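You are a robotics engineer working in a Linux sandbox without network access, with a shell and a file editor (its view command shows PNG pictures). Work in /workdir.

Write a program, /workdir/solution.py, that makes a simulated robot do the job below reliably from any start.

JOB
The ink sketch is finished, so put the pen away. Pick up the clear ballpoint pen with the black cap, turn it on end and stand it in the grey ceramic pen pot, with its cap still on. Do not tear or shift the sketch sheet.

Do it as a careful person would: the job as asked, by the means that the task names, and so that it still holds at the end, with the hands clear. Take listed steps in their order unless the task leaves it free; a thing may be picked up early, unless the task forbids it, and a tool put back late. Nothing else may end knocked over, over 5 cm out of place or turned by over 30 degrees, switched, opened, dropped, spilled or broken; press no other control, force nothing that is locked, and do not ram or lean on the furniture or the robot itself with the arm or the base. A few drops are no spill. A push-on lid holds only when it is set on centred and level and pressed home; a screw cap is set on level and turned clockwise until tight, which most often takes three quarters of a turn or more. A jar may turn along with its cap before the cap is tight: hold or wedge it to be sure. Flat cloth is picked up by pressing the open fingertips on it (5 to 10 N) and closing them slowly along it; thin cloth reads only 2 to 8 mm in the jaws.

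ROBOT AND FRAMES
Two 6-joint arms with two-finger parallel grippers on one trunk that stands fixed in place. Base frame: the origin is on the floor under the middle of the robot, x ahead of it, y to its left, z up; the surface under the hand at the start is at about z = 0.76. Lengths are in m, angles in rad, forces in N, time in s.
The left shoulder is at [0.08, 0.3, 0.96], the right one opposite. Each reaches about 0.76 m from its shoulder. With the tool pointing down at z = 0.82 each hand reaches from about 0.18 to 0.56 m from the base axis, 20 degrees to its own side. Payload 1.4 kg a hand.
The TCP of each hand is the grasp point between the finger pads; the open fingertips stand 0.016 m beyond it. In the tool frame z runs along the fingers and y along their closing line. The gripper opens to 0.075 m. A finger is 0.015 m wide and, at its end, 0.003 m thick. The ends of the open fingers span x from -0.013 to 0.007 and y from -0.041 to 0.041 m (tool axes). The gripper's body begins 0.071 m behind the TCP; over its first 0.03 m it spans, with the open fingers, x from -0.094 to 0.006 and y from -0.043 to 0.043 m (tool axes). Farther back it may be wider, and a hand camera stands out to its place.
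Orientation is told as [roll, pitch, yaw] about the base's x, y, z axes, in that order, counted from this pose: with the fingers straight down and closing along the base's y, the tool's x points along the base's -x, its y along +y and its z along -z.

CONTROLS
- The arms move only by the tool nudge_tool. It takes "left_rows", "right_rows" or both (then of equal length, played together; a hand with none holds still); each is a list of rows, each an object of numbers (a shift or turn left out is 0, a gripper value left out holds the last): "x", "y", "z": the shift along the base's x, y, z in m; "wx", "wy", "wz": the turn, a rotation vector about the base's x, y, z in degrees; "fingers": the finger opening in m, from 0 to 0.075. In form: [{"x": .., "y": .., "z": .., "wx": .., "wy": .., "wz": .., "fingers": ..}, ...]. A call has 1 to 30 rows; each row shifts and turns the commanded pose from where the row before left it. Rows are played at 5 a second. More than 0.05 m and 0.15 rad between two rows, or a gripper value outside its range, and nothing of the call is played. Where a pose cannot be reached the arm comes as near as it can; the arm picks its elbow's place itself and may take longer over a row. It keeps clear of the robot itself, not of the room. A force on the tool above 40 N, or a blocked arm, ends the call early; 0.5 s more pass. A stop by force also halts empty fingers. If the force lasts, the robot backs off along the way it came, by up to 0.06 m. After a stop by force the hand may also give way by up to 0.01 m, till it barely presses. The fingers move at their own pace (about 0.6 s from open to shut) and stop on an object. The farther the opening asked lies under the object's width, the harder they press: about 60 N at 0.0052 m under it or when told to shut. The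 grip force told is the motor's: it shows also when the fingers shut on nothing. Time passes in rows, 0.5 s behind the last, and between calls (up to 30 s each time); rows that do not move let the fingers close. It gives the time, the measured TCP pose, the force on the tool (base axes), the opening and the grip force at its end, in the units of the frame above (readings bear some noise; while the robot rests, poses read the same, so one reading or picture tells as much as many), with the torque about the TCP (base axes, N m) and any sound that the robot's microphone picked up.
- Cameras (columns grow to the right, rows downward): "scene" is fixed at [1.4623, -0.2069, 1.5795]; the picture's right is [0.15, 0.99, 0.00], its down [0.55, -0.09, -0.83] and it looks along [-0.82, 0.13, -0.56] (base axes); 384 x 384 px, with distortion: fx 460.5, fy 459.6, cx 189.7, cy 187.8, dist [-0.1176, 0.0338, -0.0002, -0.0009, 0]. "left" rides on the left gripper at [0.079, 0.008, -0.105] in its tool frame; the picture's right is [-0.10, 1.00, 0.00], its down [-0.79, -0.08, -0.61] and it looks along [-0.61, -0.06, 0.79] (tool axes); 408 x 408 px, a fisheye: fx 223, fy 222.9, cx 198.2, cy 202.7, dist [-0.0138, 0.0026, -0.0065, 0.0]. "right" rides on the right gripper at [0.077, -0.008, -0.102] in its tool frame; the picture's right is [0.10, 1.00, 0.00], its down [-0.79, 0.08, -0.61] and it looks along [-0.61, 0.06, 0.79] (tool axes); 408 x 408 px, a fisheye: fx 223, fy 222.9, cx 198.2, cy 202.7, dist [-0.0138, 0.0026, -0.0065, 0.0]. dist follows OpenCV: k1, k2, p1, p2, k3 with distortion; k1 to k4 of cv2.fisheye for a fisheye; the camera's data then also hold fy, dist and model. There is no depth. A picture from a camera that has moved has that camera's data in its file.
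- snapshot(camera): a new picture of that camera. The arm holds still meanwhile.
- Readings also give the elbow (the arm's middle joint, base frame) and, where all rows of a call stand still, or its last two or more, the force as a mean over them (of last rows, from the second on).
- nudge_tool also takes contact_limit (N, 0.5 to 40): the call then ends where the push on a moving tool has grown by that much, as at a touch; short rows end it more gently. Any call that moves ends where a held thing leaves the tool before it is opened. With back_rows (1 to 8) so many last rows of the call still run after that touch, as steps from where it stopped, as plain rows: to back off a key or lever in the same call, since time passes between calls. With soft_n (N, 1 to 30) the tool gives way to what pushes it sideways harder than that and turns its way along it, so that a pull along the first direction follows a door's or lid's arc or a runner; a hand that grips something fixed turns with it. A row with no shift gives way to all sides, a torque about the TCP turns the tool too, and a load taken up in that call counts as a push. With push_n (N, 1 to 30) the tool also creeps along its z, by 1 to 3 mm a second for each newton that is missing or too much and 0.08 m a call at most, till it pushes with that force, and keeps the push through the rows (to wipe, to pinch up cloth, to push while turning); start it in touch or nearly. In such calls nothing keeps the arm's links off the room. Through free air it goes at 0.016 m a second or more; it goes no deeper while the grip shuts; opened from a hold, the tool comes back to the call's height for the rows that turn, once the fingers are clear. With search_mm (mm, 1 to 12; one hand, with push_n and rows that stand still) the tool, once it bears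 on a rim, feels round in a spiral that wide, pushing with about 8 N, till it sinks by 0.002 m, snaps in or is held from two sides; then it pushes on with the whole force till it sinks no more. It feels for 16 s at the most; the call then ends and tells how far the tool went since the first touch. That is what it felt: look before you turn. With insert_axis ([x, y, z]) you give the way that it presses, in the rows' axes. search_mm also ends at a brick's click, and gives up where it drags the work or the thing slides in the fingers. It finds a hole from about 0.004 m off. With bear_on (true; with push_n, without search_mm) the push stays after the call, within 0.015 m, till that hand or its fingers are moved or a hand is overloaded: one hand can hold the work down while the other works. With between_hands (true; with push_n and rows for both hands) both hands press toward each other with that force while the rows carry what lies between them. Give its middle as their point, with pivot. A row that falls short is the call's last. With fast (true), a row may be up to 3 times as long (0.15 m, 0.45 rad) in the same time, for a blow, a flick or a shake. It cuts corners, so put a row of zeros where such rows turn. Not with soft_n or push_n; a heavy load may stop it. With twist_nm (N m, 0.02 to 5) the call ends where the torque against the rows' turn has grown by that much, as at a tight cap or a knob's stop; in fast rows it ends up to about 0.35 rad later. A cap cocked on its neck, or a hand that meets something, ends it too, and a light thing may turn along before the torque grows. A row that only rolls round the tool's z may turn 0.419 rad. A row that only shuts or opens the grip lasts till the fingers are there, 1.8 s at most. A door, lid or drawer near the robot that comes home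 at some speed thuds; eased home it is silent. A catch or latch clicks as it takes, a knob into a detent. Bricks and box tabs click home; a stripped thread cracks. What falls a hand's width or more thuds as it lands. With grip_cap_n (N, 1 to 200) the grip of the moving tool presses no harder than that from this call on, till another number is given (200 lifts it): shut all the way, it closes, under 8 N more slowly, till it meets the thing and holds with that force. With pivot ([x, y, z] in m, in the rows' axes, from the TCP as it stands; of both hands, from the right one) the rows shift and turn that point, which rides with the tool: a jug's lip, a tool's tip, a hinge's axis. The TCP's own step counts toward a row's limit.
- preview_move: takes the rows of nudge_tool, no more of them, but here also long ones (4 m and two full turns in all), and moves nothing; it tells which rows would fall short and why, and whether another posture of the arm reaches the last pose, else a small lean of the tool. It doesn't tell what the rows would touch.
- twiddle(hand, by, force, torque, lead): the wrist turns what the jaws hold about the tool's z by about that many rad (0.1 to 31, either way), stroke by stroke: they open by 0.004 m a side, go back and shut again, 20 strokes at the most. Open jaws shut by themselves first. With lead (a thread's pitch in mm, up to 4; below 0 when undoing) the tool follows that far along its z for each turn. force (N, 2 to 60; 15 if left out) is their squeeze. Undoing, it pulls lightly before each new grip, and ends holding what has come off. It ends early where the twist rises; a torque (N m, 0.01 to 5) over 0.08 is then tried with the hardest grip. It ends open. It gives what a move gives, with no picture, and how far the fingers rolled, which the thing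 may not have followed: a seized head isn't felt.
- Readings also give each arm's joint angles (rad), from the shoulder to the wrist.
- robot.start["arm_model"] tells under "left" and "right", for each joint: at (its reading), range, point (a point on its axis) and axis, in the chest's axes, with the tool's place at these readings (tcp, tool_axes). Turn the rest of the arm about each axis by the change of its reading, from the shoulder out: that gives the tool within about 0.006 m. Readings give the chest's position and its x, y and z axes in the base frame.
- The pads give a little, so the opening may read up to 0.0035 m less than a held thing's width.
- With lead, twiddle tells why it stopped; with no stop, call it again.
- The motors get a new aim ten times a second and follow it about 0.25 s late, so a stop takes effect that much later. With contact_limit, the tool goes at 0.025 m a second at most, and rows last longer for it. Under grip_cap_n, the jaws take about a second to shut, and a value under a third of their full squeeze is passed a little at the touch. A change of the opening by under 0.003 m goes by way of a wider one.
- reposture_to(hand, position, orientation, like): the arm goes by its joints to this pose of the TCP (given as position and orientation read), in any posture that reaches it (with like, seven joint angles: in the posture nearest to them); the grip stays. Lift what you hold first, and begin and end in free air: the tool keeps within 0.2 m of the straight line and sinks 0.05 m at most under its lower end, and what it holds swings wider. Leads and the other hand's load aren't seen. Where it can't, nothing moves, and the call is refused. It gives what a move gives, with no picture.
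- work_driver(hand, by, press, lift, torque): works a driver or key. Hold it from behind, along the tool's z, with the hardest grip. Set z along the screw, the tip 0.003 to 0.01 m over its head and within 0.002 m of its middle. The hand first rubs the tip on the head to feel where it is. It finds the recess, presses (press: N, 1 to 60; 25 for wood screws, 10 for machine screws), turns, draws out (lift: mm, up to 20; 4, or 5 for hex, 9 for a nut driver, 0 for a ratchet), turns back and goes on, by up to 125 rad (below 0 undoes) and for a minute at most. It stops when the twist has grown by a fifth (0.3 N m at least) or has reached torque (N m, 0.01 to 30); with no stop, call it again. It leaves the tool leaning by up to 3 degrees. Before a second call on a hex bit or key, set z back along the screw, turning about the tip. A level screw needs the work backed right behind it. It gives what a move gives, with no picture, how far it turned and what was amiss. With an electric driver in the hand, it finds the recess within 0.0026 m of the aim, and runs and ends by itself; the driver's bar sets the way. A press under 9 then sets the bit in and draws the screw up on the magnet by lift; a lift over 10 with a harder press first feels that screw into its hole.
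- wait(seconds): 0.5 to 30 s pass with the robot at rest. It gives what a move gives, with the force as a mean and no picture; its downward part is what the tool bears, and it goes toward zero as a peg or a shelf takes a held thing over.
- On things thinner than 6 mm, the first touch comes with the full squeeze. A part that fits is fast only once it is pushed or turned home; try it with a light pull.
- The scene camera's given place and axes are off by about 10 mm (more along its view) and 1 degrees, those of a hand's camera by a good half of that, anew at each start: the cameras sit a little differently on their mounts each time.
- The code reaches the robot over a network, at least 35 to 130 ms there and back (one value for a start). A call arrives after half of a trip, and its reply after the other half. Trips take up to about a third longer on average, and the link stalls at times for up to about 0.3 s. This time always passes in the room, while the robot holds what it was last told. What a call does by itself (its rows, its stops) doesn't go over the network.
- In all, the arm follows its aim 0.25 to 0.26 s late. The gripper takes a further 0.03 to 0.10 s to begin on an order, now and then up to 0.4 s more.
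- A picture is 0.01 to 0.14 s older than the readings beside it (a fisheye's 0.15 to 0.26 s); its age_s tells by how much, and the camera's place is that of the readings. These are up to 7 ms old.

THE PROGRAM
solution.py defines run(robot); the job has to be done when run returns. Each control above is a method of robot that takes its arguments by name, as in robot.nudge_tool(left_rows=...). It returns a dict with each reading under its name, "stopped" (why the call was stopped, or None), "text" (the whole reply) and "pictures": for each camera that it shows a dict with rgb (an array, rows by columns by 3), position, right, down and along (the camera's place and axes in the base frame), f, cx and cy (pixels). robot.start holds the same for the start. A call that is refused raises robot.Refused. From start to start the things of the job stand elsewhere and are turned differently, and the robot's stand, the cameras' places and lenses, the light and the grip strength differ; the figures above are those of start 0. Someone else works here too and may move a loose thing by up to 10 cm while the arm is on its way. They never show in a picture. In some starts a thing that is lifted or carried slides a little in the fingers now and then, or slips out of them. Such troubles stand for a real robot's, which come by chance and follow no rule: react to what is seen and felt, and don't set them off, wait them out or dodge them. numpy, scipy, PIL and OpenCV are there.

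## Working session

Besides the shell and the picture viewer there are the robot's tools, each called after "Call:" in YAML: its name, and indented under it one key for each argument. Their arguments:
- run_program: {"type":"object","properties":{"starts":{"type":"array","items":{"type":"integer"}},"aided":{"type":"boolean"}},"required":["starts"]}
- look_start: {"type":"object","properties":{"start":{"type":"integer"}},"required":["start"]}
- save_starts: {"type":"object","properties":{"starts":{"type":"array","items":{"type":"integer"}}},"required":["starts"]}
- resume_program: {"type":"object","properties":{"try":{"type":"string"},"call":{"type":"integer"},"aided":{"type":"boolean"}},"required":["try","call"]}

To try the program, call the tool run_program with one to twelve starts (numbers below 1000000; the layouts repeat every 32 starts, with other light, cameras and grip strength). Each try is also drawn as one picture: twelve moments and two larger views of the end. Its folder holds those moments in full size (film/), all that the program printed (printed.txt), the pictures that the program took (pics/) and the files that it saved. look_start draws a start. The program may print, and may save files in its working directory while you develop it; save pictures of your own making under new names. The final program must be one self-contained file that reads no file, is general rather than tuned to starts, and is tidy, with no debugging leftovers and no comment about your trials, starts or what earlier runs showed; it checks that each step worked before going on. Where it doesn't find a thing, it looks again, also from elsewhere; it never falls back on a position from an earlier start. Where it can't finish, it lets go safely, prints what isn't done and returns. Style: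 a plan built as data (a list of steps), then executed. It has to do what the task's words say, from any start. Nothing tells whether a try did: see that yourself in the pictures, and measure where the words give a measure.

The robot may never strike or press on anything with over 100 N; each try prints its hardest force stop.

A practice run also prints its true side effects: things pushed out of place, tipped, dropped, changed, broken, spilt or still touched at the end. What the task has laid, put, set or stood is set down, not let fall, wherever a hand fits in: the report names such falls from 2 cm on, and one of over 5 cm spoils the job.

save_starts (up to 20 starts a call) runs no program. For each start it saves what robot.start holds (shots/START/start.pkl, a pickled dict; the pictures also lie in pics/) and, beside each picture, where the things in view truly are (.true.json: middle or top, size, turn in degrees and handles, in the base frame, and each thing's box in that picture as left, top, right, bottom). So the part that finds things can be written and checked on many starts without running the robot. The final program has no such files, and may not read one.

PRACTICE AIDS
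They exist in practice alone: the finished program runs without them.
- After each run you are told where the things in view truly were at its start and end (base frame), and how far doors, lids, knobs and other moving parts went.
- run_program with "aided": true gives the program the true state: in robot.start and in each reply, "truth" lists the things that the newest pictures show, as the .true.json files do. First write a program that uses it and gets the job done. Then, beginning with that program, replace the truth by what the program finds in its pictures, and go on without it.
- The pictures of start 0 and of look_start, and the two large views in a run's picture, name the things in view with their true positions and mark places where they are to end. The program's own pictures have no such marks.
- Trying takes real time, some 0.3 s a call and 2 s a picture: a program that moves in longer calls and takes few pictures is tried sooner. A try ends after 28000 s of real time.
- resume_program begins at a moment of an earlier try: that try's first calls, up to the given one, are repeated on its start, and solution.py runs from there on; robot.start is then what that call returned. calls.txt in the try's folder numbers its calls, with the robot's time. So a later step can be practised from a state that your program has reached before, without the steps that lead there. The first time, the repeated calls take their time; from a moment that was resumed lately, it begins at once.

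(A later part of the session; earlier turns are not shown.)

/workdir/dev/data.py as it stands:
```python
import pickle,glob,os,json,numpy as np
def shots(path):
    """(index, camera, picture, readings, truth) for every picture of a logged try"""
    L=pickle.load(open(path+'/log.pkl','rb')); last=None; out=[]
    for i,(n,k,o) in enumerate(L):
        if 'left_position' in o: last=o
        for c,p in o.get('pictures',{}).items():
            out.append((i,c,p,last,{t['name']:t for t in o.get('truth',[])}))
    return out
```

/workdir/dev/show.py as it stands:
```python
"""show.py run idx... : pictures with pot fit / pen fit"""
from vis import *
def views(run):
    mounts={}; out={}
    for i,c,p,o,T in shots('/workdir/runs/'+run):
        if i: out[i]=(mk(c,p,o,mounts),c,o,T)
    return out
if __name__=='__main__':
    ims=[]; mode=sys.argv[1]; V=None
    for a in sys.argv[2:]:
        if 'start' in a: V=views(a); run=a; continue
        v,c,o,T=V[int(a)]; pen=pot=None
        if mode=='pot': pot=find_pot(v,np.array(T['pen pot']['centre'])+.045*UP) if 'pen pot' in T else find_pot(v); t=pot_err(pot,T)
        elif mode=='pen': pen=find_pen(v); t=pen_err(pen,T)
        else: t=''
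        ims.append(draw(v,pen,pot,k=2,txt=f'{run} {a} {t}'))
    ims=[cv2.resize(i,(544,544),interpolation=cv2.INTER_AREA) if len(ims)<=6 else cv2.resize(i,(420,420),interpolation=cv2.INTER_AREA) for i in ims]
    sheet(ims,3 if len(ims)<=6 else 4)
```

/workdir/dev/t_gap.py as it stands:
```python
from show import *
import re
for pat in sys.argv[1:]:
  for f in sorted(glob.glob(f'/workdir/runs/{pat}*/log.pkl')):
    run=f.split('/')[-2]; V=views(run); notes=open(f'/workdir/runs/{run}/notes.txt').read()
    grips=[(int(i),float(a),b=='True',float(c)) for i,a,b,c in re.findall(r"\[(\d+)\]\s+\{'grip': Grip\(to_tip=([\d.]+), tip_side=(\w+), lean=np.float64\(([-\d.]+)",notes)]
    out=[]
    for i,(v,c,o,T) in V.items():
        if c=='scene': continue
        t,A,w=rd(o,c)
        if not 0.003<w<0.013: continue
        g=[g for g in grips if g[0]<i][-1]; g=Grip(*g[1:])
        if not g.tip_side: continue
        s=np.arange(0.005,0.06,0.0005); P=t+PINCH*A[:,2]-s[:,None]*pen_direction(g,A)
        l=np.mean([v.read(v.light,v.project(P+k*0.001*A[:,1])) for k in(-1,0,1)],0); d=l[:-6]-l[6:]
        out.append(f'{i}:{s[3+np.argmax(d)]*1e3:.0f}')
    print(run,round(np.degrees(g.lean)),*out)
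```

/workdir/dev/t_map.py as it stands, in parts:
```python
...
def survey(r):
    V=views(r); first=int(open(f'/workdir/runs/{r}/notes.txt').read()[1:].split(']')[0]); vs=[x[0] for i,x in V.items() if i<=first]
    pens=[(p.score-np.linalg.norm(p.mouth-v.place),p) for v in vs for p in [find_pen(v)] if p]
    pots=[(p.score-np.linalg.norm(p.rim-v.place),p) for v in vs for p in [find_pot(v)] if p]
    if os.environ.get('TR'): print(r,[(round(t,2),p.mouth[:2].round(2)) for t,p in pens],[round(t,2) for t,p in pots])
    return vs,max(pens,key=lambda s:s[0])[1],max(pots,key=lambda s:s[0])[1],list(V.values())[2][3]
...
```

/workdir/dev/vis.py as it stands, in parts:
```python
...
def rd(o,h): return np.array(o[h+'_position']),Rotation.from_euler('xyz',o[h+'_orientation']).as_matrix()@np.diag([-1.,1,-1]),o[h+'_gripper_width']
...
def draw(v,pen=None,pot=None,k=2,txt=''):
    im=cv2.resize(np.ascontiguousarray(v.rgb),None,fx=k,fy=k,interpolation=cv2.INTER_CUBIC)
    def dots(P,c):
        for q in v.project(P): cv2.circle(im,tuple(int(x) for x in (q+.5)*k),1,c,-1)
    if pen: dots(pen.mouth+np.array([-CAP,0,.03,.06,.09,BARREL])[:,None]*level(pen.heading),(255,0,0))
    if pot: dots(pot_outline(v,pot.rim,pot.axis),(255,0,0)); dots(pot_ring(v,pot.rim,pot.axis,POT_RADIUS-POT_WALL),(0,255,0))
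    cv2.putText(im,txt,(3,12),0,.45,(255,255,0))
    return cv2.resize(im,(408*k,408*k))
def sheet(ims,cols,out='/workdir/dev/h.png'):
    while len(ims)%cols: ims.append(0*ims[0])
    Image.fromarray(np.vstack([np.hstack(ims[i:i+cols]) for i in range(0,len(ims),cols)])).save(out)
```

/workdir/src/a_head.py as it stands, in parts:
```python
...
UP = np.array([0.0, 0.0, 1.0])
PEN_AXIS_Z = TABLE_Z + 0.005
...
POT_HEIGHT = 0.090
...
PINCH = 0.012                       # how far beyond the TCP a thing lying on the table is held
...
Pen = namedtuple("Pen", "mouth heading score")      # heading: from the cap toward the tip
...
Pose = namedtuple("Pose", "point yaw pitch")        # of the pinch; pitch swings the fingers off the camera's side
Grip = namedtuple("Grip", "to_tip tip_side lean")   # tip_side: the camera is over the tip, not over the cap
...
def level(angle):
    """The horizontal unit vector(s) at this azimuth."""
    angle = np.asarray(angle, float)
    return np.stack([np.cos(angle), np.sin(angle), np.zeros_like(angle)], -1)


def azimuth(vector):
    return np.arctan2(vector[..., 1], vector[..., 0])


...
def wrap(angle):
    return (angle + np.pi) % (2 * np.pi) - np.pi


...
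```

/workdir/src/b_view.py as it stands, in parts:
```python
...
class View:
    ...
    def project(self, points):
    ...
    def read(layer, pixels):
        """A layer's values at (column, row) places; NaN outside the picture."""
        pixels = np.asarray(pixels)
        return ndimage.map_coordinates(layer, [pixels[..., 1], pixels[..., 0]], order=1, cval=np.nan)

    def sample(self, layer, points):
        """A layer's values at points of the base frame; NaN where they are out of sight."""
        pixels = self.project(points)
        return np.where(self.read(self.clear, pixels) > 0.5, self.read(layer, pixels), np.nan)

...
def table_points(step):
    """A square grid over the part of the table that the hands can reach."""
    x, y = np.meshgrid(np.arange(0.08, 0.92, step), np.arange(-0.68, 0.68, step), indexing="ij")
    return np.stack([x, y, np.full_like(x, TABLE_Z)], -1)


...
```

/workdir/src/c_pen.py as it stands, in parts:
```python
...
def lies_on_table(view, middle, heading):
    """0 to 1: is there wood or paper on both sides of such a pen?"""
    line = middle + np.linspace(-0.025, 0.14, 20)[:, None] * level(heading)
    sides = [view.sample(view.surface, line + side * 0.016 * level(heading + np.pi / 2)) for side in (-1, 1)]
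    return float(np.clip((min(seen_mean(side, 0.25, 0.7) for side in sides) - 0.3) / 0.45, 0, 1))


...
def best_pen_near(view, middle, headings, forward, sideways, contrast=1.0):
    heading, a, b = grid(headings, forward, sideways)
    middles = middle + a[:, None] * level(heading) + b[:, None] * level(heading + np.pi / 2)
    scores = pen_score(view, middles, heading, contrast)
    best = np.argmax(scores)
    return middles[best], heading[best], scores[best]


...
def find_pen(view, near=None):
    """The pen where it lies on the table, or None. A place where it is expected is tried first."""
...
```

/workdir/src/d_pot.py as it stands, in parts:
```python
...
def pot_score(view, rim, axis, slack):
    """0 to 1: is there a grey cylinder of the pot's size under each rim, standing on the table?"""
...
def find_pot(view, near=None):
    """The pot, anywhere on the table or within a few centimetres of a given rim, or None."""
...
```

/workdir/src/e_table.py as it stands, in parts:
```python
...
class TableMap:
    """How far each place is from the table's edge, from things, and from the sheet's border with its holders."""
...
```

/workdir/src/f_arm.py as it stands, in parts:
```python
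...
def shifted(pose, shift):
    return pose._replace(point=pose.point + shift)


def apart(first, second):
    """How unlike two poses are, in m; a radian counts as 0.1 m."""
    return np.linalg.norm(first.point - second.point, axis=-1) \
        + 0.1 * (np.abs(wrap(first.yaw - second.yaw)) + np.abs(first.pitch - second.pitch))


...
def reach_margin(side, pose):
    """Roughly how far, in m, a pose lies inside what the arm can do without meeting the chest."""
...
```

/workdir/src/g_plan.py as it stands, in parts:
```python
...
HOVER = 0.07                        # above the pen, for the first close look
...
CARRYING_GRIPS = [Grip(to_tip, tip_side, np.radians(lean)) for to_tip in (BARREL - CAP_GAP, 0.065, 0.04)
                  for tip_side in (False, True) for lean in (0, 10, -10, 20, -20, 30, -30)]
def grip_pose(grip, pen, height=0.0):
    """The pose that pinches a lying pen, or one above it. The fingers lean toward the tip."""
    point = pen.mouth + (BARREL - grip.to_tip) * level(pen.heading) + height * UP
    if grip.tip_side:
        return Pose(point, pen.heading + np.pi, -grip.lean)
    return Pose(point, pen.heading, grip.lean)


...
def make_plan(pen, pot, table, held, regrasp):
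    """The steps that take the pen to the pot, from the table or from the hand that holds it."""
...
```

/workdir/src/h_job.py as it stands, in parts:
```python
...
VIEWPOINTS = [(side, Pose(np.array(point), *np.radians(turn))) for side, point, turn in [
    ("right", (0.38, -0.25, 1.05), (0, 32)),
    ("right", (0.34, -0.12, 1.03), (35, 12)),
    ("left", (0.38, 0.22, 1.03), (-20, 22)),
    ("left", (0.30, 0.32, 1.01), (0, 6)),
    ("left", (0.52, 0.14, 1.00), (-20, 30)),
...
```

```bash
cd /workdir/dev; python t_gap.py 018; grep -h "floor\|standing\|enters" ../runs/018_*/notes.txt | awk '{$1="";print}' | paste - - - | cut -c1-170; cat t_map.py; cat vis.py | head -60
```

```text
018_start64000 20 96:31 98:30 101:30 122:30 139:30
018_start64033 20 105:34 107:34 110:34 131:34 152:33
018_start64066 20 104:34 107:34 110:34 130:34 149:34
018_start64102 20 105:35 108:35 111:35 133:35 152:35
018_start64136 20 103:32 106:33 109:32 129:32 147:32
018_start64169 20 99:34 102:33 105:34 126:34 147:33
018_start64203 20 103:33 105:33 108:33 129:33 147:33
018_start64236 20 106:33 108:33 111:33 131:33 151:33
018_start64269 20 94:34 96:34 98:34 101:34 121:34 142:34
018_start64307 20 109:36 111:36 114:36 134:36 155:36
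 enters: inside 0.68 (5) before -0.02 (39) off 0.0010	 floor [ 5. -6. 4.]	 standing (0.83, np.float64(0.75))
 enters: inside 0.54 (10) before -0.02 (19) off 0.0005	 floor [ 8. -3. 0.]	 standing (0.96, np.float64(0.84))
 enters: inside 0.65 (7) before -0.04 (27) off 0.0000	 floor [ 4. -5. 0.]	 standing (0.97, np.float64(0.78))
 enters: inside 0.58 (9) before -0.01 (25) off 0.0015	 floor [ 2. 0. -1.]	 standing (0.96, np.float64(0.83))
 enters: inside 0.61 (7) before -0.02 (32) off -0.0005	 floor [ 5. -5. 2.]	 standing (0.94, np.float64(0.75))
 enters: inside 0.66 (8) before -0.01 (24) off -0.0030	 floor [ 5. -6. -1.]	 standing (0.87, np.float64(0.72))
 enters: inside 0.19 (10) before -0.02 (16) off 0.0005	 floor [ 5. -1. 1.]	 standing (0.97, np.float64(0.73))
 enters: inside 0.40 (12) before -0.01 (12) off 0.0005	 floor [8. 0. 2.]	 standing (0.99, np.float64(0.83))
 enters: inside 0.67 (2) before 0.00 (51) off 0.0010	 floor [-3. 3. -0.]	 standing (0.86, np.float64(0.76))
 enters: inside 0.63 (11) before -0.01 (13) off 0.0010	 floor [ 5. 2. -2.]	 standing (0.91, np.float64(0.76))
from show import *
def cell(table,p): return tuple(map(int,((np.asarray(p)-table.origin)[1::-1]/table.STEP).round()))
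def mapim(table,views,pen=None,place=None,T=None):
    P=table_points(table.STEP); best=np.full(P.shape[:2],9.); im=np.zeros(P.shape,np.uint8)
    for v in views:
        c=np.stack([v.sample(v.rgb[...,k].astype(np.float32),P) for k in range(3)],-1); d=np.linalg.norm(P-v.place,axis=-1)
        m=np.isfinite(c[...,0])&(d<np.minimum(best,.6)); best[m]=d[m]; im[m]=c[m]
    im2=im.copy(); z=table.clearance(P)==0; im2[z]=im2[z]//2+np.uint8([100,0,0]); im2[table.headroom(P)==0]=(0,0,255)
    z=table.off_paper(P)==0; im2[z]=im2[z]//2+np.uint8([0,80,80])
    for p,col in((pen,(0,255,0)),(place,(255,0,255))):
        if p is not None: cv2.line(im2,cell(table,p.mouth-CAP*level(p.heading)),cell(table,p.mouth+BARREL*level(p.heading)),col)
    for t in (T or {}).values():
        if 'magnet' in t['name'] or 'nut' in t['name']: cv2.circle(im2,cell(table,t['centre']),1,(255,255,0),-1)
    return cv2.resize(np.vstack([im[::-1,::-1][50:],im2[::-1,::-1][50:]]),None,fx=1.6,fy=1.6)
def survey(r):
    V=views(r); first=int(open(f'/workdir/runs/{r}/notes.txt').read()[1:].split(']')[0]); vs=[x[0] for i,x in V.items() if i<=first]
    pens=[(p.score-np.linalg.norm(p.mouth-v.place),p) for v in vs for p in [find_pen(v)] if p]
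    pots=[(p.score-np.linalg.norm(p.rim-v.place),p) for v in vs for p in [find_pot(v)] if p]
    if os.environ.get('TR'): print(r,[(round(t,2),p.mouth[:2].round(2)) for t,p in pens],[round(t,2) for t,p in pots])
    return vs,max(pens,key=lambda s:s[0])[1],max(pots,key=lambda s:s[0])[1],list(V.values())[2][3]
if __name__=='__main__':
  ims=[]
  for r in sys.argv[1:]:
    vs,pen,pot,T=survey(r)
    table=TableMap([vs[:2],vs[2:]],pen,{'left':[],'right':[]}); plan=make_plan(pen,pot,table,None,False); pl=plan[1].details.get('place'); print(r,[(s.side[0],g.to_tip,g.tip_side,round(np.degrees(g.lean))) for s in plan[:3] for g in [s.details.get('grip')] if g],pl and (pl.mouth[:2],round(np.degrees(pl.heading)),'clear %.3f'%table.clearance(pl.mouth+np.linspace(-CAP,BARREL,9)[:,None]*level(pl.heading)).min(),'reach',[round(float(reach_margin(s.side,grip_pose(s.details['grip'],pl))),3) for s in (plan[0],plan[2])]))
    ims.append(mapim(table,vs,pen,plan[1].details.get('place'),T))
  sheet(ims,3)
import sys,os,pickle,json,time,glob
sys.path.insert(0,'/workdir/dev')
import numpy as np, cv2
from PIL import Image
from data import shots
src=''.join(open(f).read() for f in sorted(glob.glob('/workdir/src/*.py')))
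exec(compile(src,'src','exec'))
np.set_printoptions(precision=4,suppress=True,linewidth=200)
def rd(o,h): return np.array(o[h+'_position']),Rotation.from_euler('xyz',o[h+'_orientation']).as_matrix()@np.diag([-1.,1,-1]),o[h+'_gripper_width']
def mk(c,pic,o,mounts=None):
    v=View(pic)
    if c!='scene':
        m=Mount() if mounts is None else mounts.setdefault(c,Mount())
        t,A,w=rd(o,c); m.learn(v,t,A,w); v.shift=m.shift
        v.place=v.place+A@m.shift; v.hide_gripper(t,A,w)
    v.rgb=pic['rgb']; return v
def starts():
    for s in sorted(map(int,os.listdir('/workdir/shots'))):
        d=pickle.load(open(f'/workdir/shots/{s}/start.pkl','rb')); T={}
        for c in ('scene','left','right'):
            for t in json.load(open(f'/workdir/shots/{s}/pics/000_{c}.true.json'))['things']: T[t['name']]=t
        for c,p in d['pictures'].items(): yield s,c,p,d,T
def pen_err(p,T):
    if p is None: return None
    if 'pen cap' not in T or 'ballpoint pen' not in T: return '?',round(p.score,2)
    a,b=np.array(T['ballpoint pen']['centre']),np.array(T['pen cap']['centre']); h=azimuth(a-b); e=p.mouth-(b+0.019*level(h))
    return 'al %.0f lat %.0f ang %.1f s %.2f'%(e@level(h)*1e3,e@level(h+np.pi/2)*1e3,np.degrees(wrap(p.heading-h)),p.score)
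def pot_err(p,T):
    if p is None: return None
    if 'pen pot' not in T: return '?',p.rim,round(p.score,2)
    return '%s ax %s s %.2f'%(((p.rim-T['pen pot']['centre']-0.045*UP)*1e3).round(),np.degrees(p.axis[:2]).round(),p.score)
def draw(v,pen=None,pot=None,k=2,txt=''):
    im=cv2.resize(np.ascontiguousarray(v.rgb),None,fx=k,fy=k,interpolation=cv2.INTER_CUBIC)
    def dots(P,c):
        for q in v.project(P): cv2.circle(im,tuple(int(x) for x in (q+.5)*k),1,c,-1)
    if pen: dots(pen.mouth+np.array([-CAP,0,.03,.06,.09,BARREL])[:,None]*level(pen.heading),(255,0,0))
    if pot: dots(pot_outline(v,pot.rim,pot.axis),(255,0,0)); dots(pot_ring(v,pot.rim,pot.axis,POT_RADIUS-POT_WALL),(0,255,0))
    cv2.putText(im,txt,(3,12),0,.45,(255,255,0))
    return cv2.resize(im,(408*k,408*k))
def sheet(ims,cols,out='/workdir/dev/h.png'):
    while len(ims)%cols: ims.append(0*ims[0])
    Image.fromarray(np.vstack([np.hstack(ims[i:i+cols]) for i in range(0,len(ims),cols)])).save(out)
```

```bash
cd /workdir/dev; cat > t_moved.py <<'E'
from t_map import *
from multiprocessing import Pool
def one(r):
    vs,pen,pot,T=survey(r); rng=np.random.default_rng(1); out=[]
    table=TableMap([vs[:2],vs[2:]],pen,{'left':[],'right':[]})
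    for k in range(12):
        a=k*np.pi/6; d=0.1*level(a)
        p=Pen(pen.mouth+d,pen.heading+np.radians(rng.uniform(-30,30)),1.)
        pl=make_plan(p,pot,table,None,False)
        if not pl: out.append(('pen',k*30,p.mouth[:2].round(2),round(np.degrees(p.heading))))
        q=pot._replace(rim=pot.rim+d)
        pl=make_plan(pen,q,table,None,False)
        if not pl: out.append(('pot',k*30,q.rim[:2].round(2)))
    return r,pen.mouth[:2].round(2),pot.rim[:2].round(2),out
if __name__=='__main__':
    with Pool(4) as P:
        for x in P.map(one,sys.argv[1:]): print(*x)
E
nproc; time python t_moved.py 016_start23 016_start20 016_start3011 016_start4004 016_start2034 018_start64000
```

```text
2
016_start23 [0.51 0.19] [ 0.71 -0.25] [('pen', 0, array([0.61, 0.19]), -68), ('pen', 330, array([0.6 , 0.14]), -66)]
016_start20 [0.19 0.39] [0.54 0.03] [('pen', 150, array([0.1 , 0.44]), -19), ('pen', 180, array([0.09, 0.39]), 5), ('pen', 210, array([0.1 , 0.34]), -20)]
016_start3011 [0.55 0.13] [ 0.54 -0.39] [('pen', 0, array([0.65, 0.13]), -70), ('pen', 30, array([0.63, 0.18]), -44), ('pen', 60, array([0.6 , 0.22]), -92), ('pen', 300, array([0.6 , 0.05]), -56), ('pen', 330, array([0.63, 0.08]), -68)]
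016_start4004 [0.44 0.19] [ 0.51 -0.36] []
016_start2034 [0.53 0.12] [ 0.45 -0.27] [('pen', 0, array([0.63, 0.12]), -64), ('pen', 30, array([0.62, 0.17]), -38), ('pen', 300, array([0.58, 0.04]), -50), ('pen', 330, array([0.62, 0.07]), -62)]
018_start64000 [0.52 0.18] [ 0.66 -0.28] [('pen', 0, array([0.62, 0.18]), -69), ('pen', 330, array([0.61, 0.13]), -67)]
real	1m1.138s
user	1m52.130s
sys	0m1.981s
```

```bash
cd /workdir/dev; cat > t_any.py <<'E'
import pickle,glob,numpy as np,collections
for f in sorted(glob.glob('/workdir/runs/*/log.pkl')):
    L=pickle.load(open(f,'rb')); pos=collections.defaultdict(list); most=collections.Counter()
    for i,(n,k,o) in enumerate(L):
        c=collections.Counter()
        for t in o.get('truth',[]) if isinstance(o,dict) else []:
            if t['name'] in('ballpoint pen','pen cap') or 'centre' not in t: continue
            p=np.array(t['centre']); c[t['name']]+=1
            if not any(np.linalg.norm(p-q)<0.01 for _,q in pos[t['name']]): pos[t['name']].append((i,p))
        most|=c
    odd={n:[(i,p.round(2).tolist()) for i,p in v] for n,v in pos.items() if len(v)>most[n] and n not in('curtain ring',)}
    if odd: print(f.split('/')[-2],odd)
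print(sorted(pos))
E
python t_any.py | cut -c1-250; ls ../runs | wc -l; ls ../runs | sed 's/.*start//' | sort -nu | wc -l
```

```text
004_start0 {'push pin': [(2, [0.7, 0.2, 0.77]), (27, [0.7, -0.14, 0.77]), (28, [0.84, 0.03, 0.77])]}
005_start0 {'push pin': [(2, [0.7, 0.2, 0.77]), (30, [0.7, -0.14, 0.77]), (31, [0.84, 0.03, 0.77])]}
007_start18 {'block magnet': [(0, [0.46, -0.19, 0.76]), (0, [0.46, 0.14, 0.76]), (33, [0.46, -0.02, 0.76])]}
007_start5 {'push pin': [(0, [0.6, 0.32, 0.77]), (0, [0.35, 0.56, 0.77]), (0, [0.57, 0.55, 0.77]), (6, [0.57, 0.57, 0.77]), (66, [0.63, 0.61, 0.77])]}
008_start5 {'push pin': [(0, [0.6, 0.32, 0.77]), (0, [0.35, 0.56, 0.77]), (0, [0.57, 0.55, 0.77]), (70, [0.57, 0.57, 0.77])]}
009_start0 {'push pin': [(11, [0.84, 0.03, 0.77]), (11, [0.86, 0.05, 0.77]), (13, [0.7, 0.2, 0.77]), (100, [0.7, -0.14, 0.77]), (100, [0.93, -0.16, 0.77])]}
009_start2 {'push pin': [(11, [0.74, 0.2, 0.77]), (11, [0.89, 0.03, 0.77]), (11, [0.91, 0.05, 0.77]), (106, [0.75, -0.14, 0.77]), (111, [0.98, -0.16, 0.77])]}
009_start6 {'push pin': [(11, [0.74, 0.2, 0.77]), (13, [0.91, 0.05, 0.77]), (36, [0.98, 0.03, 0.77]), (110, [0.75, -0.14, 0.77]), (116, [0.89, 0.03, 0.77])]}
009_start7 {'pen pot': [(0, [0.48, -0.31, 0.8]), (137, [0.46, -0.28, 0.8]), (174, [0.48, -0.28, 0.8])]}
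011_start11 {'push pin': [(7, [0.7, 0.15, 0.77]), (11, [0.84, -0.02, 0.77]), (107, [0.7, -0.2, 0.77])]}
011_start7 {'block magnet': [(0, [0.46, 0.19, 0.76]), (0, [0.46, -0.14, 0.76]), (7, [0.46, 0.03, 0.76]), (66, [0.45, 0.02, 0.76])]}
011_start8 {'push pin': [(1, [0.75, -0.14, 0.77]), (11, [0.74, 0.2, 0.77]), (17, [0.91, 0.05, 0.77]), (66, [0.89, 0.03, 0.77])]}
012_start13 {'push pin': [(13, [0.7, 0.2, 0.77]), (13, [0.84, 0.03, 0.77]), (13, [0.86, 0.05, 0.77]), (35, [0.93, 0.03, 0.77]), (47, [0.7, -0.14, 0.77])]}
012_start16 {'push pin': [(0, [0.64, 0.2, 0.77]), (11, [0.79, 0.03, 0.77]), (49, [0.65, -0.14, 0.77])]}
012_start19 {'push pin': [(0, [0.64, 0.2, 0.77]), (1, [0.65, -0.14, 0.77]), (17, [0.81, 0.05, 0.77]), (137, [0.79, 0.03, 0.77]), (157, [0.88, 0.03, 0.77])]}
015_start1033 {'push pin': [(7, [0.7, 0.15, 0.77]), (13, [0.84, -0.02, 0.77]), (49, [0.7, -0.2, 0.77])]}
015_start21 {'push pin': [(1, [0.75, -0.14, 0.77]), (11, [0.74, 0.2, 0.77]), (13, [0.89, 0.03, 0.77]), (13, [0.91, 0.05, 0.77]), (17, [0.98, 0.03, 0.77])]}
015_start23 {'push pin': [(13, [0.74, 0.2, 0.77]), (13, [0.91, 0.05, 0.77]), (14, [0.98, 0.03, 0.77]), (17, [0.89, 0.03, 0.77]), (110, [0.75, -0.14, 0.77])]}
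016_start21 {'push pin': [(1, [0.75, -0.14, 0.77]), (11, [0.74, 0.2, 0.77]), (13, [0.89, 0.03, 0.77]), (13, [0.91, 0.05, 0.77]), (17, [0.98, 0.03, 0.77])]}
016_start23 {'push pin': [(13, [0.74, 0.2, 0.77]), (13, [0.91, 0.05, 0.77]), (17, [0.89, 0.03, 0.77]), (17, [0.98, 0.03, 0.77]), (112, [0.75, -0.14, 0.77])]}
016_start3011 {'push pin': [(13, [0.74, 0.15, 0.77]), (46, [0.91, -0.0, 0.77]), (108, [0.75, -0.2, 0.77])]}
016_start4004 {'push pin': [(11, [0.79, 0.03, 0.77]), (13, [0.64, 0.2, 0.77]), (50, [0.65, -0.14, 0.77])]}
016_start5002 {'block magnet': [(0, [0.51, 0.19, 0.76]), (0, [0.51, -0.14, 0.76]), (5, [0.51, 0.03, 0.76])]}
017_start13 {'pen pot': [(0, [0.47, -0.34, 0.8]), (407, [0.48, -0.35, 0.8])], 'push pin': [(13, [0.7, 0.2, 0.77]), (13, [0.84, 0.03, 0.77]), (13, [0.86, 0.05, 0.77]), (13, [0.93, 0.03, 0.77]), (47, [0.7, -0.14, 0.77])]}
017_start17 {'pen pot': [(0, [0.51, -0.23, 0.8]), (183, [0.5, -0.23, 0.8])]}
017_start3 {'push pin': [(11, [0.75, -0.2, 0.77]), (13, [0.74, 0.15, 0.77]), (13, [0.91, -0.0, 0.77]), (41, [0.98, -0.02, 0.77])]}
[]
71
40
```

```bash
cd /workdir/dev; cat > t_far.py <<'E'
from vis import *
def far(grips,y,h,skew=0):
    x=np.arange(0.45,0.8,0.005); best=0
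    pen=Pen(np.stack([x,0*x+y,0*x+PEN_AXIS_Z],-1),0*x+np.radians(h),1)
    for g in grips:
      for k in {-skew,0,skew}:
        p=grip_pose(g,pen); p=p._replace(yaw=p.yaw+np.radians(k))
        ok=np.minimum(reach_margin('left',p),reach_margin('left',shifted(p,HOVER*UP)))>0.003
        if ok.any(): best=max(best,x[ok].max())
    return round(best,3)
G=CARRYING_GRIPS; G2=G+[Grip(0.09,False,np.radians(40))]; G3=G2+[Grip(0.105,False,np.radians(40))]
for y in(0.05,0.13,0.2,0.28):
    for h in(-90,-67,-45): print(y,h,far(G,y,h),far(G2,y,h),far(G3,y,h),far(G2,y,h,20),far(G2,y,h,30))
E
python t_far.py; python track.py 016_start3011 | head -3;  grep -h "pen seen" ../runs/016_start3011/notes.txt | head -2
```

```text
0.05 -90 0.575 0.575 0.575 0.605 0.62
0.05 -67 0.56 0.595 0.605 0.62 0.63
0.05 -45 0.57 0.615 0.63 0.625 0.62
0.13 -90 0.585 0.585 0.585 0.625 0.64
0.13 -67 0.585 0.615 0.625 0.645 0.655
0.13 -45 0.6 0.64 0.65 0.655 0.655
0.2 -90 0.585 0.585 0.585 0.645 0.65
0.2 -67 0.595 0.62 0.625 0.655 0.67
0.2 -45 0.61 0.65 0.66 0.67 0.67
0.28 -90 0.58 0.58 0.58 0.64 0.645
0.28 -67 0.63 0.63 0.63 0.66 0.675
0.28 -45 0.615 0.65 0.66 0.675 0.68
== 016_start3011
[0] POT [ 0.526 -0.393  0.805]
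[0] PEN [0.562 0.091 0.765] [0.534 0.157 0.766] | pick: left hand | table error 4.8
[13]   pen seen [0.548 0.129 0.765] -69 s 1.00 off [-2.  5. 72.]
[17]   pen seen [0.548 0.127 0.765] -69 s 1.00 off [ 3.  2. 37.]
```

```bash
cd /workdir/dev; python - <<'E'
from show import *
V=views('017_start13'); ims=[]
for i,(v,c,o,T) in V.items():
    if 168<i<195 or 373<i<414:
        p=find_pen(v); q=find_pot(v)
        m=np.array([0.545,-0.278,0.765]); h=np.radians(-161.5)
        mid,hh,s=best_pen_near(v,m,h+np.radians(np.arange(-6,6.1,1.5)),np.arange(-0.027,0.028,0.009),np.arange(-0.02,0.021,0.002))
        print(i,c,p and (p.mouth[:2].round(3),round(p.score,2)),'| true-near %.2f table %.2f'%(s,lies_on_table(v,mid,hh)),'| pot',q and (q.rim.round(3),round(q.score,2)))
        if s>0.3 and len(ims)<12: ims.append(cv2.resize(draw(v,p,q,txt=str(i)),(420,420),interpolation=cv2.INTER_AREA))
sheet(ims,4)
E
```

```text
171 right None | true-near 0.32 table 0.74 | pot (array([0.552, 0.238, 0.889]), 0.79)
173 right None | true-near 0.08 table 0.91 | pot (array([0.353, 0.276, 0.849]), 0.73)
176 left None | true-near 0.00 table 0.16 | pot (array([ 0.485, -0.35 ,  0.863]), 0.69)
178 left None | true-near 0.02 table 0.31 | pot None
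180 left None | true-near 0.00 table 1.00 | pot None
182 left None | true-near 0.00 table 0.89 | pot None
184 left None | true-near 0.00 table 0.89 | pot None
186 left None | true-near 0.00 table 0.89 | pot (array([0.264, 0.261, 0.864]), 0.56)
188 right None | true-near 0.00 table 1.00 | pot (array([0.583, 0.248, 0.886]), 0.76)
190 right None | true-near 0.17 table 0.37 | pot (array([0.456, 0.209, 0.897]), 0.79)
192 right None | true-near 0.00 table 0.87 | pot None
194 scene None | true-near 0.31 table 0.30 | pot (array([ 0.485, -0.346,  0.86 ]), 0.99)
376 right None | true-near 0.48 table 0.00 | pot (array([0.585, 0.452, 0.838]), 0.85)
380 right None | true-near 0.59 table 0.26 | pot (array([0.563, 0.378, 0.86 ]), 0.89)
384 right None | true-near 0.19 table 0.00 | pot (array([0.574, 0.406, 0.86 ]), 0.77)
404 right None | true-near 0.08 table 0.22 | pot (array([0.722, 0.73 , 0.843]), 0.74)
413 right None | true-near 0.06 table 0.00 | pot (array([0.676, 0.639, 0.851]), 0.72)
```

View /workdir/dev/h.png

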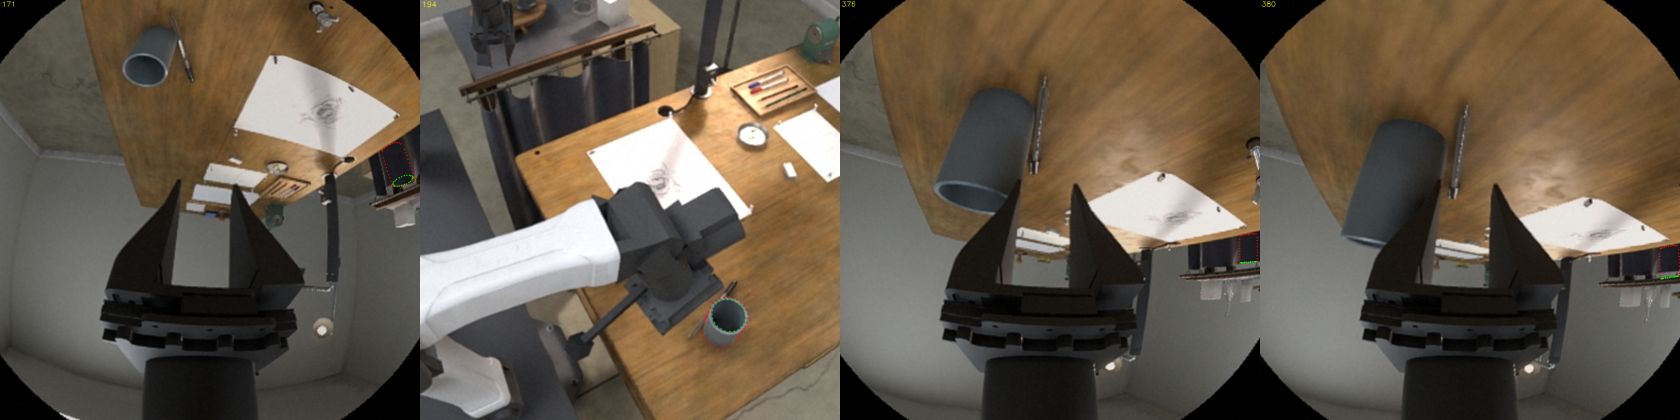

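```bash
cd /workdir/dev; python - <<'E'
from show import *
V=views('017_start13'); ims=[]
m=np.array([0.545,-0.278,0.765]); h=np.radians(-161.5)
for i in(171,376,380,384,404):
    v,c,o,T=V[i]
    mid,hh,s=best_pen_near(v,m,h+np.radians(np.arange(-9,9.1,1.5)),np.arange(-0.045,0.046,0.009),np.arange(-0.03,0.031,0.002))
    print(i,mid,np.degrees(hh),s)
    p=v.project(mid+0.06*level(hh)).astype(int); r=45 if i==171 else 80
    k=5 if i!=171 else 9
    im=cv2.resize(np.ascontiguousarray(v.rgb),None,fx=k,fy=k,interpolation=cv2.INTER_CUBIC)
    for q in v.project(mid+np.array([-0.019,0.019,0.145])[:,None]*level(hh)): cv2.circle(im,tuple(int(x) for x in (q+.5)*k),3,(255,0,0),-1)
    im=cv2.copyMakeBorder(im,500,500,500,500,0); a=(p*k+500).astype(int)
    ims.append(im[a[1]-400:a[1]+400,a[0]-160:a[0]+160])
sheet(ims,5)
for i in (1,3,171,173):
  if i in V:
    v=V[i][0]; step=0.007; rims = table_points(step).reshape(-1, 3) + POT_HEIGHT * UP
    rims = rims[view_ok] if 0 else rims[v.sample(v.warmth, rims) < 0.2]; sc=pot_score(v,rims,UP,step)
    for k in range(6):
        b=np.argmax(sc); print(i,rims[b],round(sc[b],2)); sc[np.linalg.norm(rims-rims[b],axis=1)<0.06]=0
print(list(V)[:6])
E
```

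```text
171 [ 0.5076 -0.278   0.765 ] -164.5 0.5563043182782066
376 [ 0.519  -0.2852  0.765 ] -164.5 0.47623761494954425
380 [ 0.511  -0.2906  0.765 ] -166.0 0.6283378974847117
384 [ 0.577  -0.2975  0.765 ] -167.5 0.47372070034176755
404 [ 0.5331 -0.3073  0.765 ] -167.5 0.6045593643188478
3 [ 0.437 -0.337  0.85 ] 1.0
3 [0.584 0.286 0.85 ] 0.72
3 [0.521 0.307 0.85 ] 0.66
3 [0.647 0.279 0.85 ] 0.59
3 [0.801 0.188 0.85 ] 0.46
3 [0.885 0.23  0.85 ] 0.39
171 [ 0.43  -0.337  0.85 ] 0.83
171 [0.591 0.293 0.85 ] 0.71
171 [0.528 0.307 0.85 ] 0.57
171 [0.654 0.286 0.85 ] 0.52
171 [0.801 0.188 0.85 ] 0.44
171 [0.92  0.209 0.85 ] 0.4
173 [ 0.423 -0.358  0.85 ] 0.93
173 [0.346 0.272 0.85 ] 0.88
173 [0.437 0.258 0.85 ] 0.67
173 [0.409 0.657 0.85 ] 0.51
173 [0.689 0.209 0.85 ] 0.48
173 [0.759 0.125 0.85 ] 0.44
[3, 5, 8, 10, 13, 17]
```

View /workdir/dev/h.png

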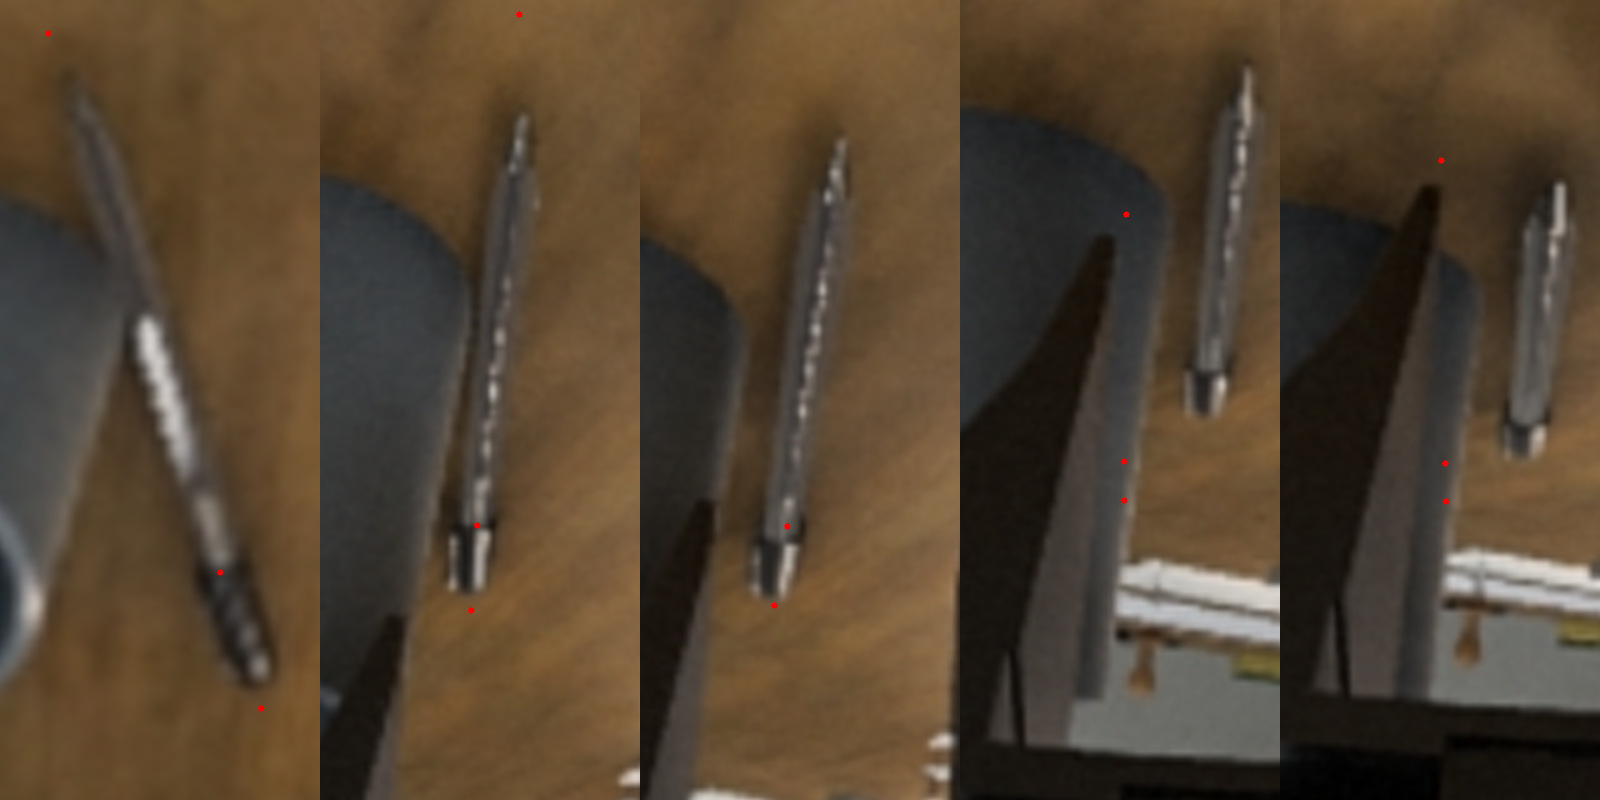

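```bash
cd /workdir/dev; cat t_close.py; cat t_pens.py; cat data.py; grep -h "pen seen" ../runs/01[5-8]_*/notes.txt | sed 's/.* s \([0-9.]*\) .*/\1/' | sort -n | head -30 | tr '\n' ' '; grep -h "pen seen" ../runs/01[5-8]_*/notes.txt | wc -l;  grep -h "pot seen" ../runs/01[5-8]_*/notes.txt | sed 's/.*), \([0-9.]*\))/\1/' | sort -n | head -20 | tr '\n' ' '
```

```text
from show import *
def parts(view,pen,contrast=1):
    middles=(pen.mouth-CAP/2*level(pen.heading))[None]; headings=np.array([pen.heading])
    src=inspect_src.replace("return narrow * (0.4 + 0.6 * short) * line","return narrow,short,line"); g=dict(globals()); exec(src,g)
    return np.round(g['pen_score'](view,middles,headings),2).ravel()
s=open('/workdir/src/c_pen.py').read(); inspect_src=s[s.index('def pen_score'):s.index('def lies_on_table')]
ims=[]
for run in sys.argv[2:]:
    V=views(run); first=int(open(f'/workdir/runs/{run}/notes.txt').read()[1:].split(']')[0])
    for i,(v,c,o,T) in V.items():
        if i>first and c!='scene' and rd(o,c)[2]>0.02 and 'pen cap' in T and 'ballpoint pen' in T and T['ballpoint pen']['tilt']>80:
            a,b=np.array(T['ballpoint pen']['centre']),np.array(T['pen cap']['centre']); h=azimuth(a-b)
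            near=Pen((b+0.019*level(h))*[1,1,0]+[0,0,PEN_AXIS_Z],h,1); p=find_pen(v,near)
            if p is None or p.score<float(sys.argv[1]):
                print(run,i,pen_err(p,T),p and parts(v,p)); v.rgb=(255*(v.rgb/255.)**.6).astype(np.uint8); ims.append(cv2.resize(draw(v,p,txt=f'{run} {i}'),(540,540),interpolation=cv2.INTER_AREA))
sheet(ims[:6],3)
from show import *
from multiprocessing import Pool
def one(run):
    V=views(run); first=int(open(f'/workdir/runs/{run}/notes.txt').read()[1:].split(']')[0]); out=[]; close=[]
    for i,(v,c,o,T) in V.items():
        if c=='scene': continue
        if i<=first:
            p=find_pen(v); e=None
            if p:
                T0=next(x[3] for x in V.values() if 'pen cap' in x[3]); d=np.linalg.norm(p.mouth-T0['pen cap']['centre'])
            out.append('-' if p is None else ('%.2f'%p.score if d<0.11 else 'FALSE%.2f@%s'%(p.score,p.mouth[:2].round(2))))
        elif rd(o,c)[2]>0.02 and 'pen cap' in T and 'ballpoint pen' in T and T['ballpoint pen']['tilt']>80:
            a,b=np.array(T['ballpoint pen']['centre']),np.array(T['pen cap']['centre']); h=azimuth(a-b)
            p=find_pen(v,Pen((b+0.019*level(h))*[1,1,0]+[0,0,PEN_AXIS_Z],h,1)); close.append((p.score,abs(np.degrees(wrap(p.heading-h)))) if p else (0,0))
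    return run+' '+' '.join(out)+' | close min %.2f ang %.0f'%(min(c[0] for c in close),max(c[1] for c in close))
if __name__=='__main__':
    runs=[f.split('/')[-2] for pat in sys.argv[1:] for f in sorted(glob.glob(f'/workdir/runs/{pat}*/log.pkl'))]
    for r in Pool(4).map(one,runs): print(r)
import pickle,glob,os,json,numpy as np
def shots(path):
    """(index, camera, picture, readings, truth) for every picture of a logged try"""
    L=pickle.load(open(path+'/log.pkl','rb')); last=None; out=[]
    for i,(n,k,o) in enumerate(L):
        if 'left_position' in o: last=o
        for c,p in o.get('pictures',{}).items():
            out.append((i,c,p,last,{t['name']:t for t in o.get('truth',[])}))
    return out
0.56 0.65 0.70 0.70 0.71 0.71 0.71 0.73 0.73 0.74 0.74 0.75 0.77 0.77 0.77 0.78 0.81 0.81 0.82 0.83 0.84 0.85 0.86 0.86 0.86 0.86 0.87 0.87 0.88 0.89 367
[133]   pot seen False 0.68 0.7 0.71 0.71 0.71 0.71 0.71 0.72 0.72 0.73 0.73 0.76 0.76 0.78 0.78 0.79 0.79 0.8 0.8 
```

```bash
cd /workdir/dev; cat > t_all.py <<'E'
"""pen + pot finders over logged aided runs: low tails, false finds"""
from show import *
from multiprocessing import Pool
import re
def one(run):
    V=views(run); notes=open(f'/workdir/runs/{run}/notes.txt').read()
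    closes={int(i) for i in re.findall(r'\[(\d+)\]\s+(?:pen seen|setback: the pen is not where)',notes)}
    R=dict(close=[],pen=[],pot=[]); pen=pot=None
    L=pickle.load(open(f'/workdir/runs/{run}/log.pkl','rb'))
    for i,(v,c,o,T) in V.items():
        th=L[i][2].get('truth',[]); a=T.get('ballpoint pen')
        caps=[np.array(t['centre']) for t in th if t['name']=='pen cap' and a and np.linalg.norm(np.array(t['centre'])-a['centre'])<0.08]
        if a and caps: h=azimuth(np.array(a['centre'])-caps[0]); pen=Pen((caps[0]+0.019*level(h))*[1,1,0]+[0,0,PEN_AXIS_Z],h,1) if a['centre'][2]<0.775 else None
        if 'pen pot' in T: pot=np.array(T['pen pot']['centre'])+.045*UP
        if i in closes and pen:
            p=find_pen(v,pen); R['close'].append((p.score if p else 0,run,i,round(np.degrees(wrap(p.heading-pen.heading))) if p else None))
        elif c=='scene' or any(apart(Pose(rd(o,c)[0]+PINCH*rd(o,c)[1][:,2],q.yaw,q.pitch),q)<0.02 for s,q in VIEWPOINTS if s==c):
            if 'P' in MODE:
                p=find_pen(v)
                if p: R['pen'].append((round(p.score-np.linalg.norm(p.mouth-v.place),2),bool(pen and np.linalg.norm(p.mouth-pen.mouth)<0.1),i))
            if 'Q' in MODE:
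                p=find_pot(v)
                if p: R['pot'].append((round(p.score-np.linalg.norm(p.rim-v.place),2),bool(pot is not None and np.linalg.norm(p.rim-pot)<0.1),i))
    return run,R
MODE=sys.argv[1]
if __name__=='__main__':
    runs=[f.split('/')[-2] for pat in sys.argv[2:] for f in sorted(glob.glob(f'/workdir/runs/{pat}*/log.pkl'))]
    res=Pool(2).map(one,runs); C=sorted(c for r,R in res for c in R['close'])
    print(len(C),'mean %.3f'%np.mean([c[0] for c in C]),[(round(c[0],2),c[1][1:3]+'/'+c[1][9:],c[2],c[3]) for c in C[:14]]); print('angle',[(round(c[0],2),c[1],c[2],c[3]) for c in C if c[3] and abs(c[3])>8])
    for k in('pen','pot'):
        X=[(r[1:3]+'/'+r[9:],max([t for t,ok,i in R[k] if ok],default=-9),sum(ok for t,ok,i in R[k]),max([t for t,ok,i in R[k] if not ok],default=-9),sum(not ok for t,ok,i in R[k])) for r,R in res]
        if any(x[2] for x in X): print(k,'true',sum(x[2] for x in X),'false',sum(x[4] for x in X),'worst true',[(x[0],float(x[1])) for x in sorted(X,key=lambda x:x[1])[:4]],'best false',[(x[0],float(x[3])) for x in sorted(X,key=lambda x:-x[3])[:4]])
E
time python t_all.py PQ 012 015 016 017
```

```text
378 mean 0.963 [(0, '17/13', 380, None), (0, '17/13', 384, None), (0, '17/13', 413, None), (0, '17/13', 446, None), (0, '17/13', 479, None), (0.64, '17/13', 404, -6), (0.65, '17/13', 475, -3), (0.72, '16/5002', 101, 0), (0.73, '12/7', 98, 0), (0.74, '17/7', 146, 1), (0.75, '17/13', 376, -4), (0.75, '15/20052', 94, 6), (0.75, '15/20052', 101, 6), (0.76, '17/3', 123, 2)]
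angle []
pen true 113 false 1 worst true [('15/14', 0.51), ('12/3', 0.52), ('16/3011', 0.53), ('12/18', 0.54)] best false [('17/13', -0.18), ('12/13', -9.0), ('12/14', -9.0), ('12/15', -9.0)]
pot true 174 false 35 worst true [('15/23', 0.46), ('16/23', 0.47), ('15/20052', 0.55), ('15/5', 0.55)] best false [('16/23', 0.39), ('17/13', 0.34), ('15/23', 0.32), ('12/13', -9.0)]
real	3m15.475s
user	5m1.895s
sys	0m9.064s
```

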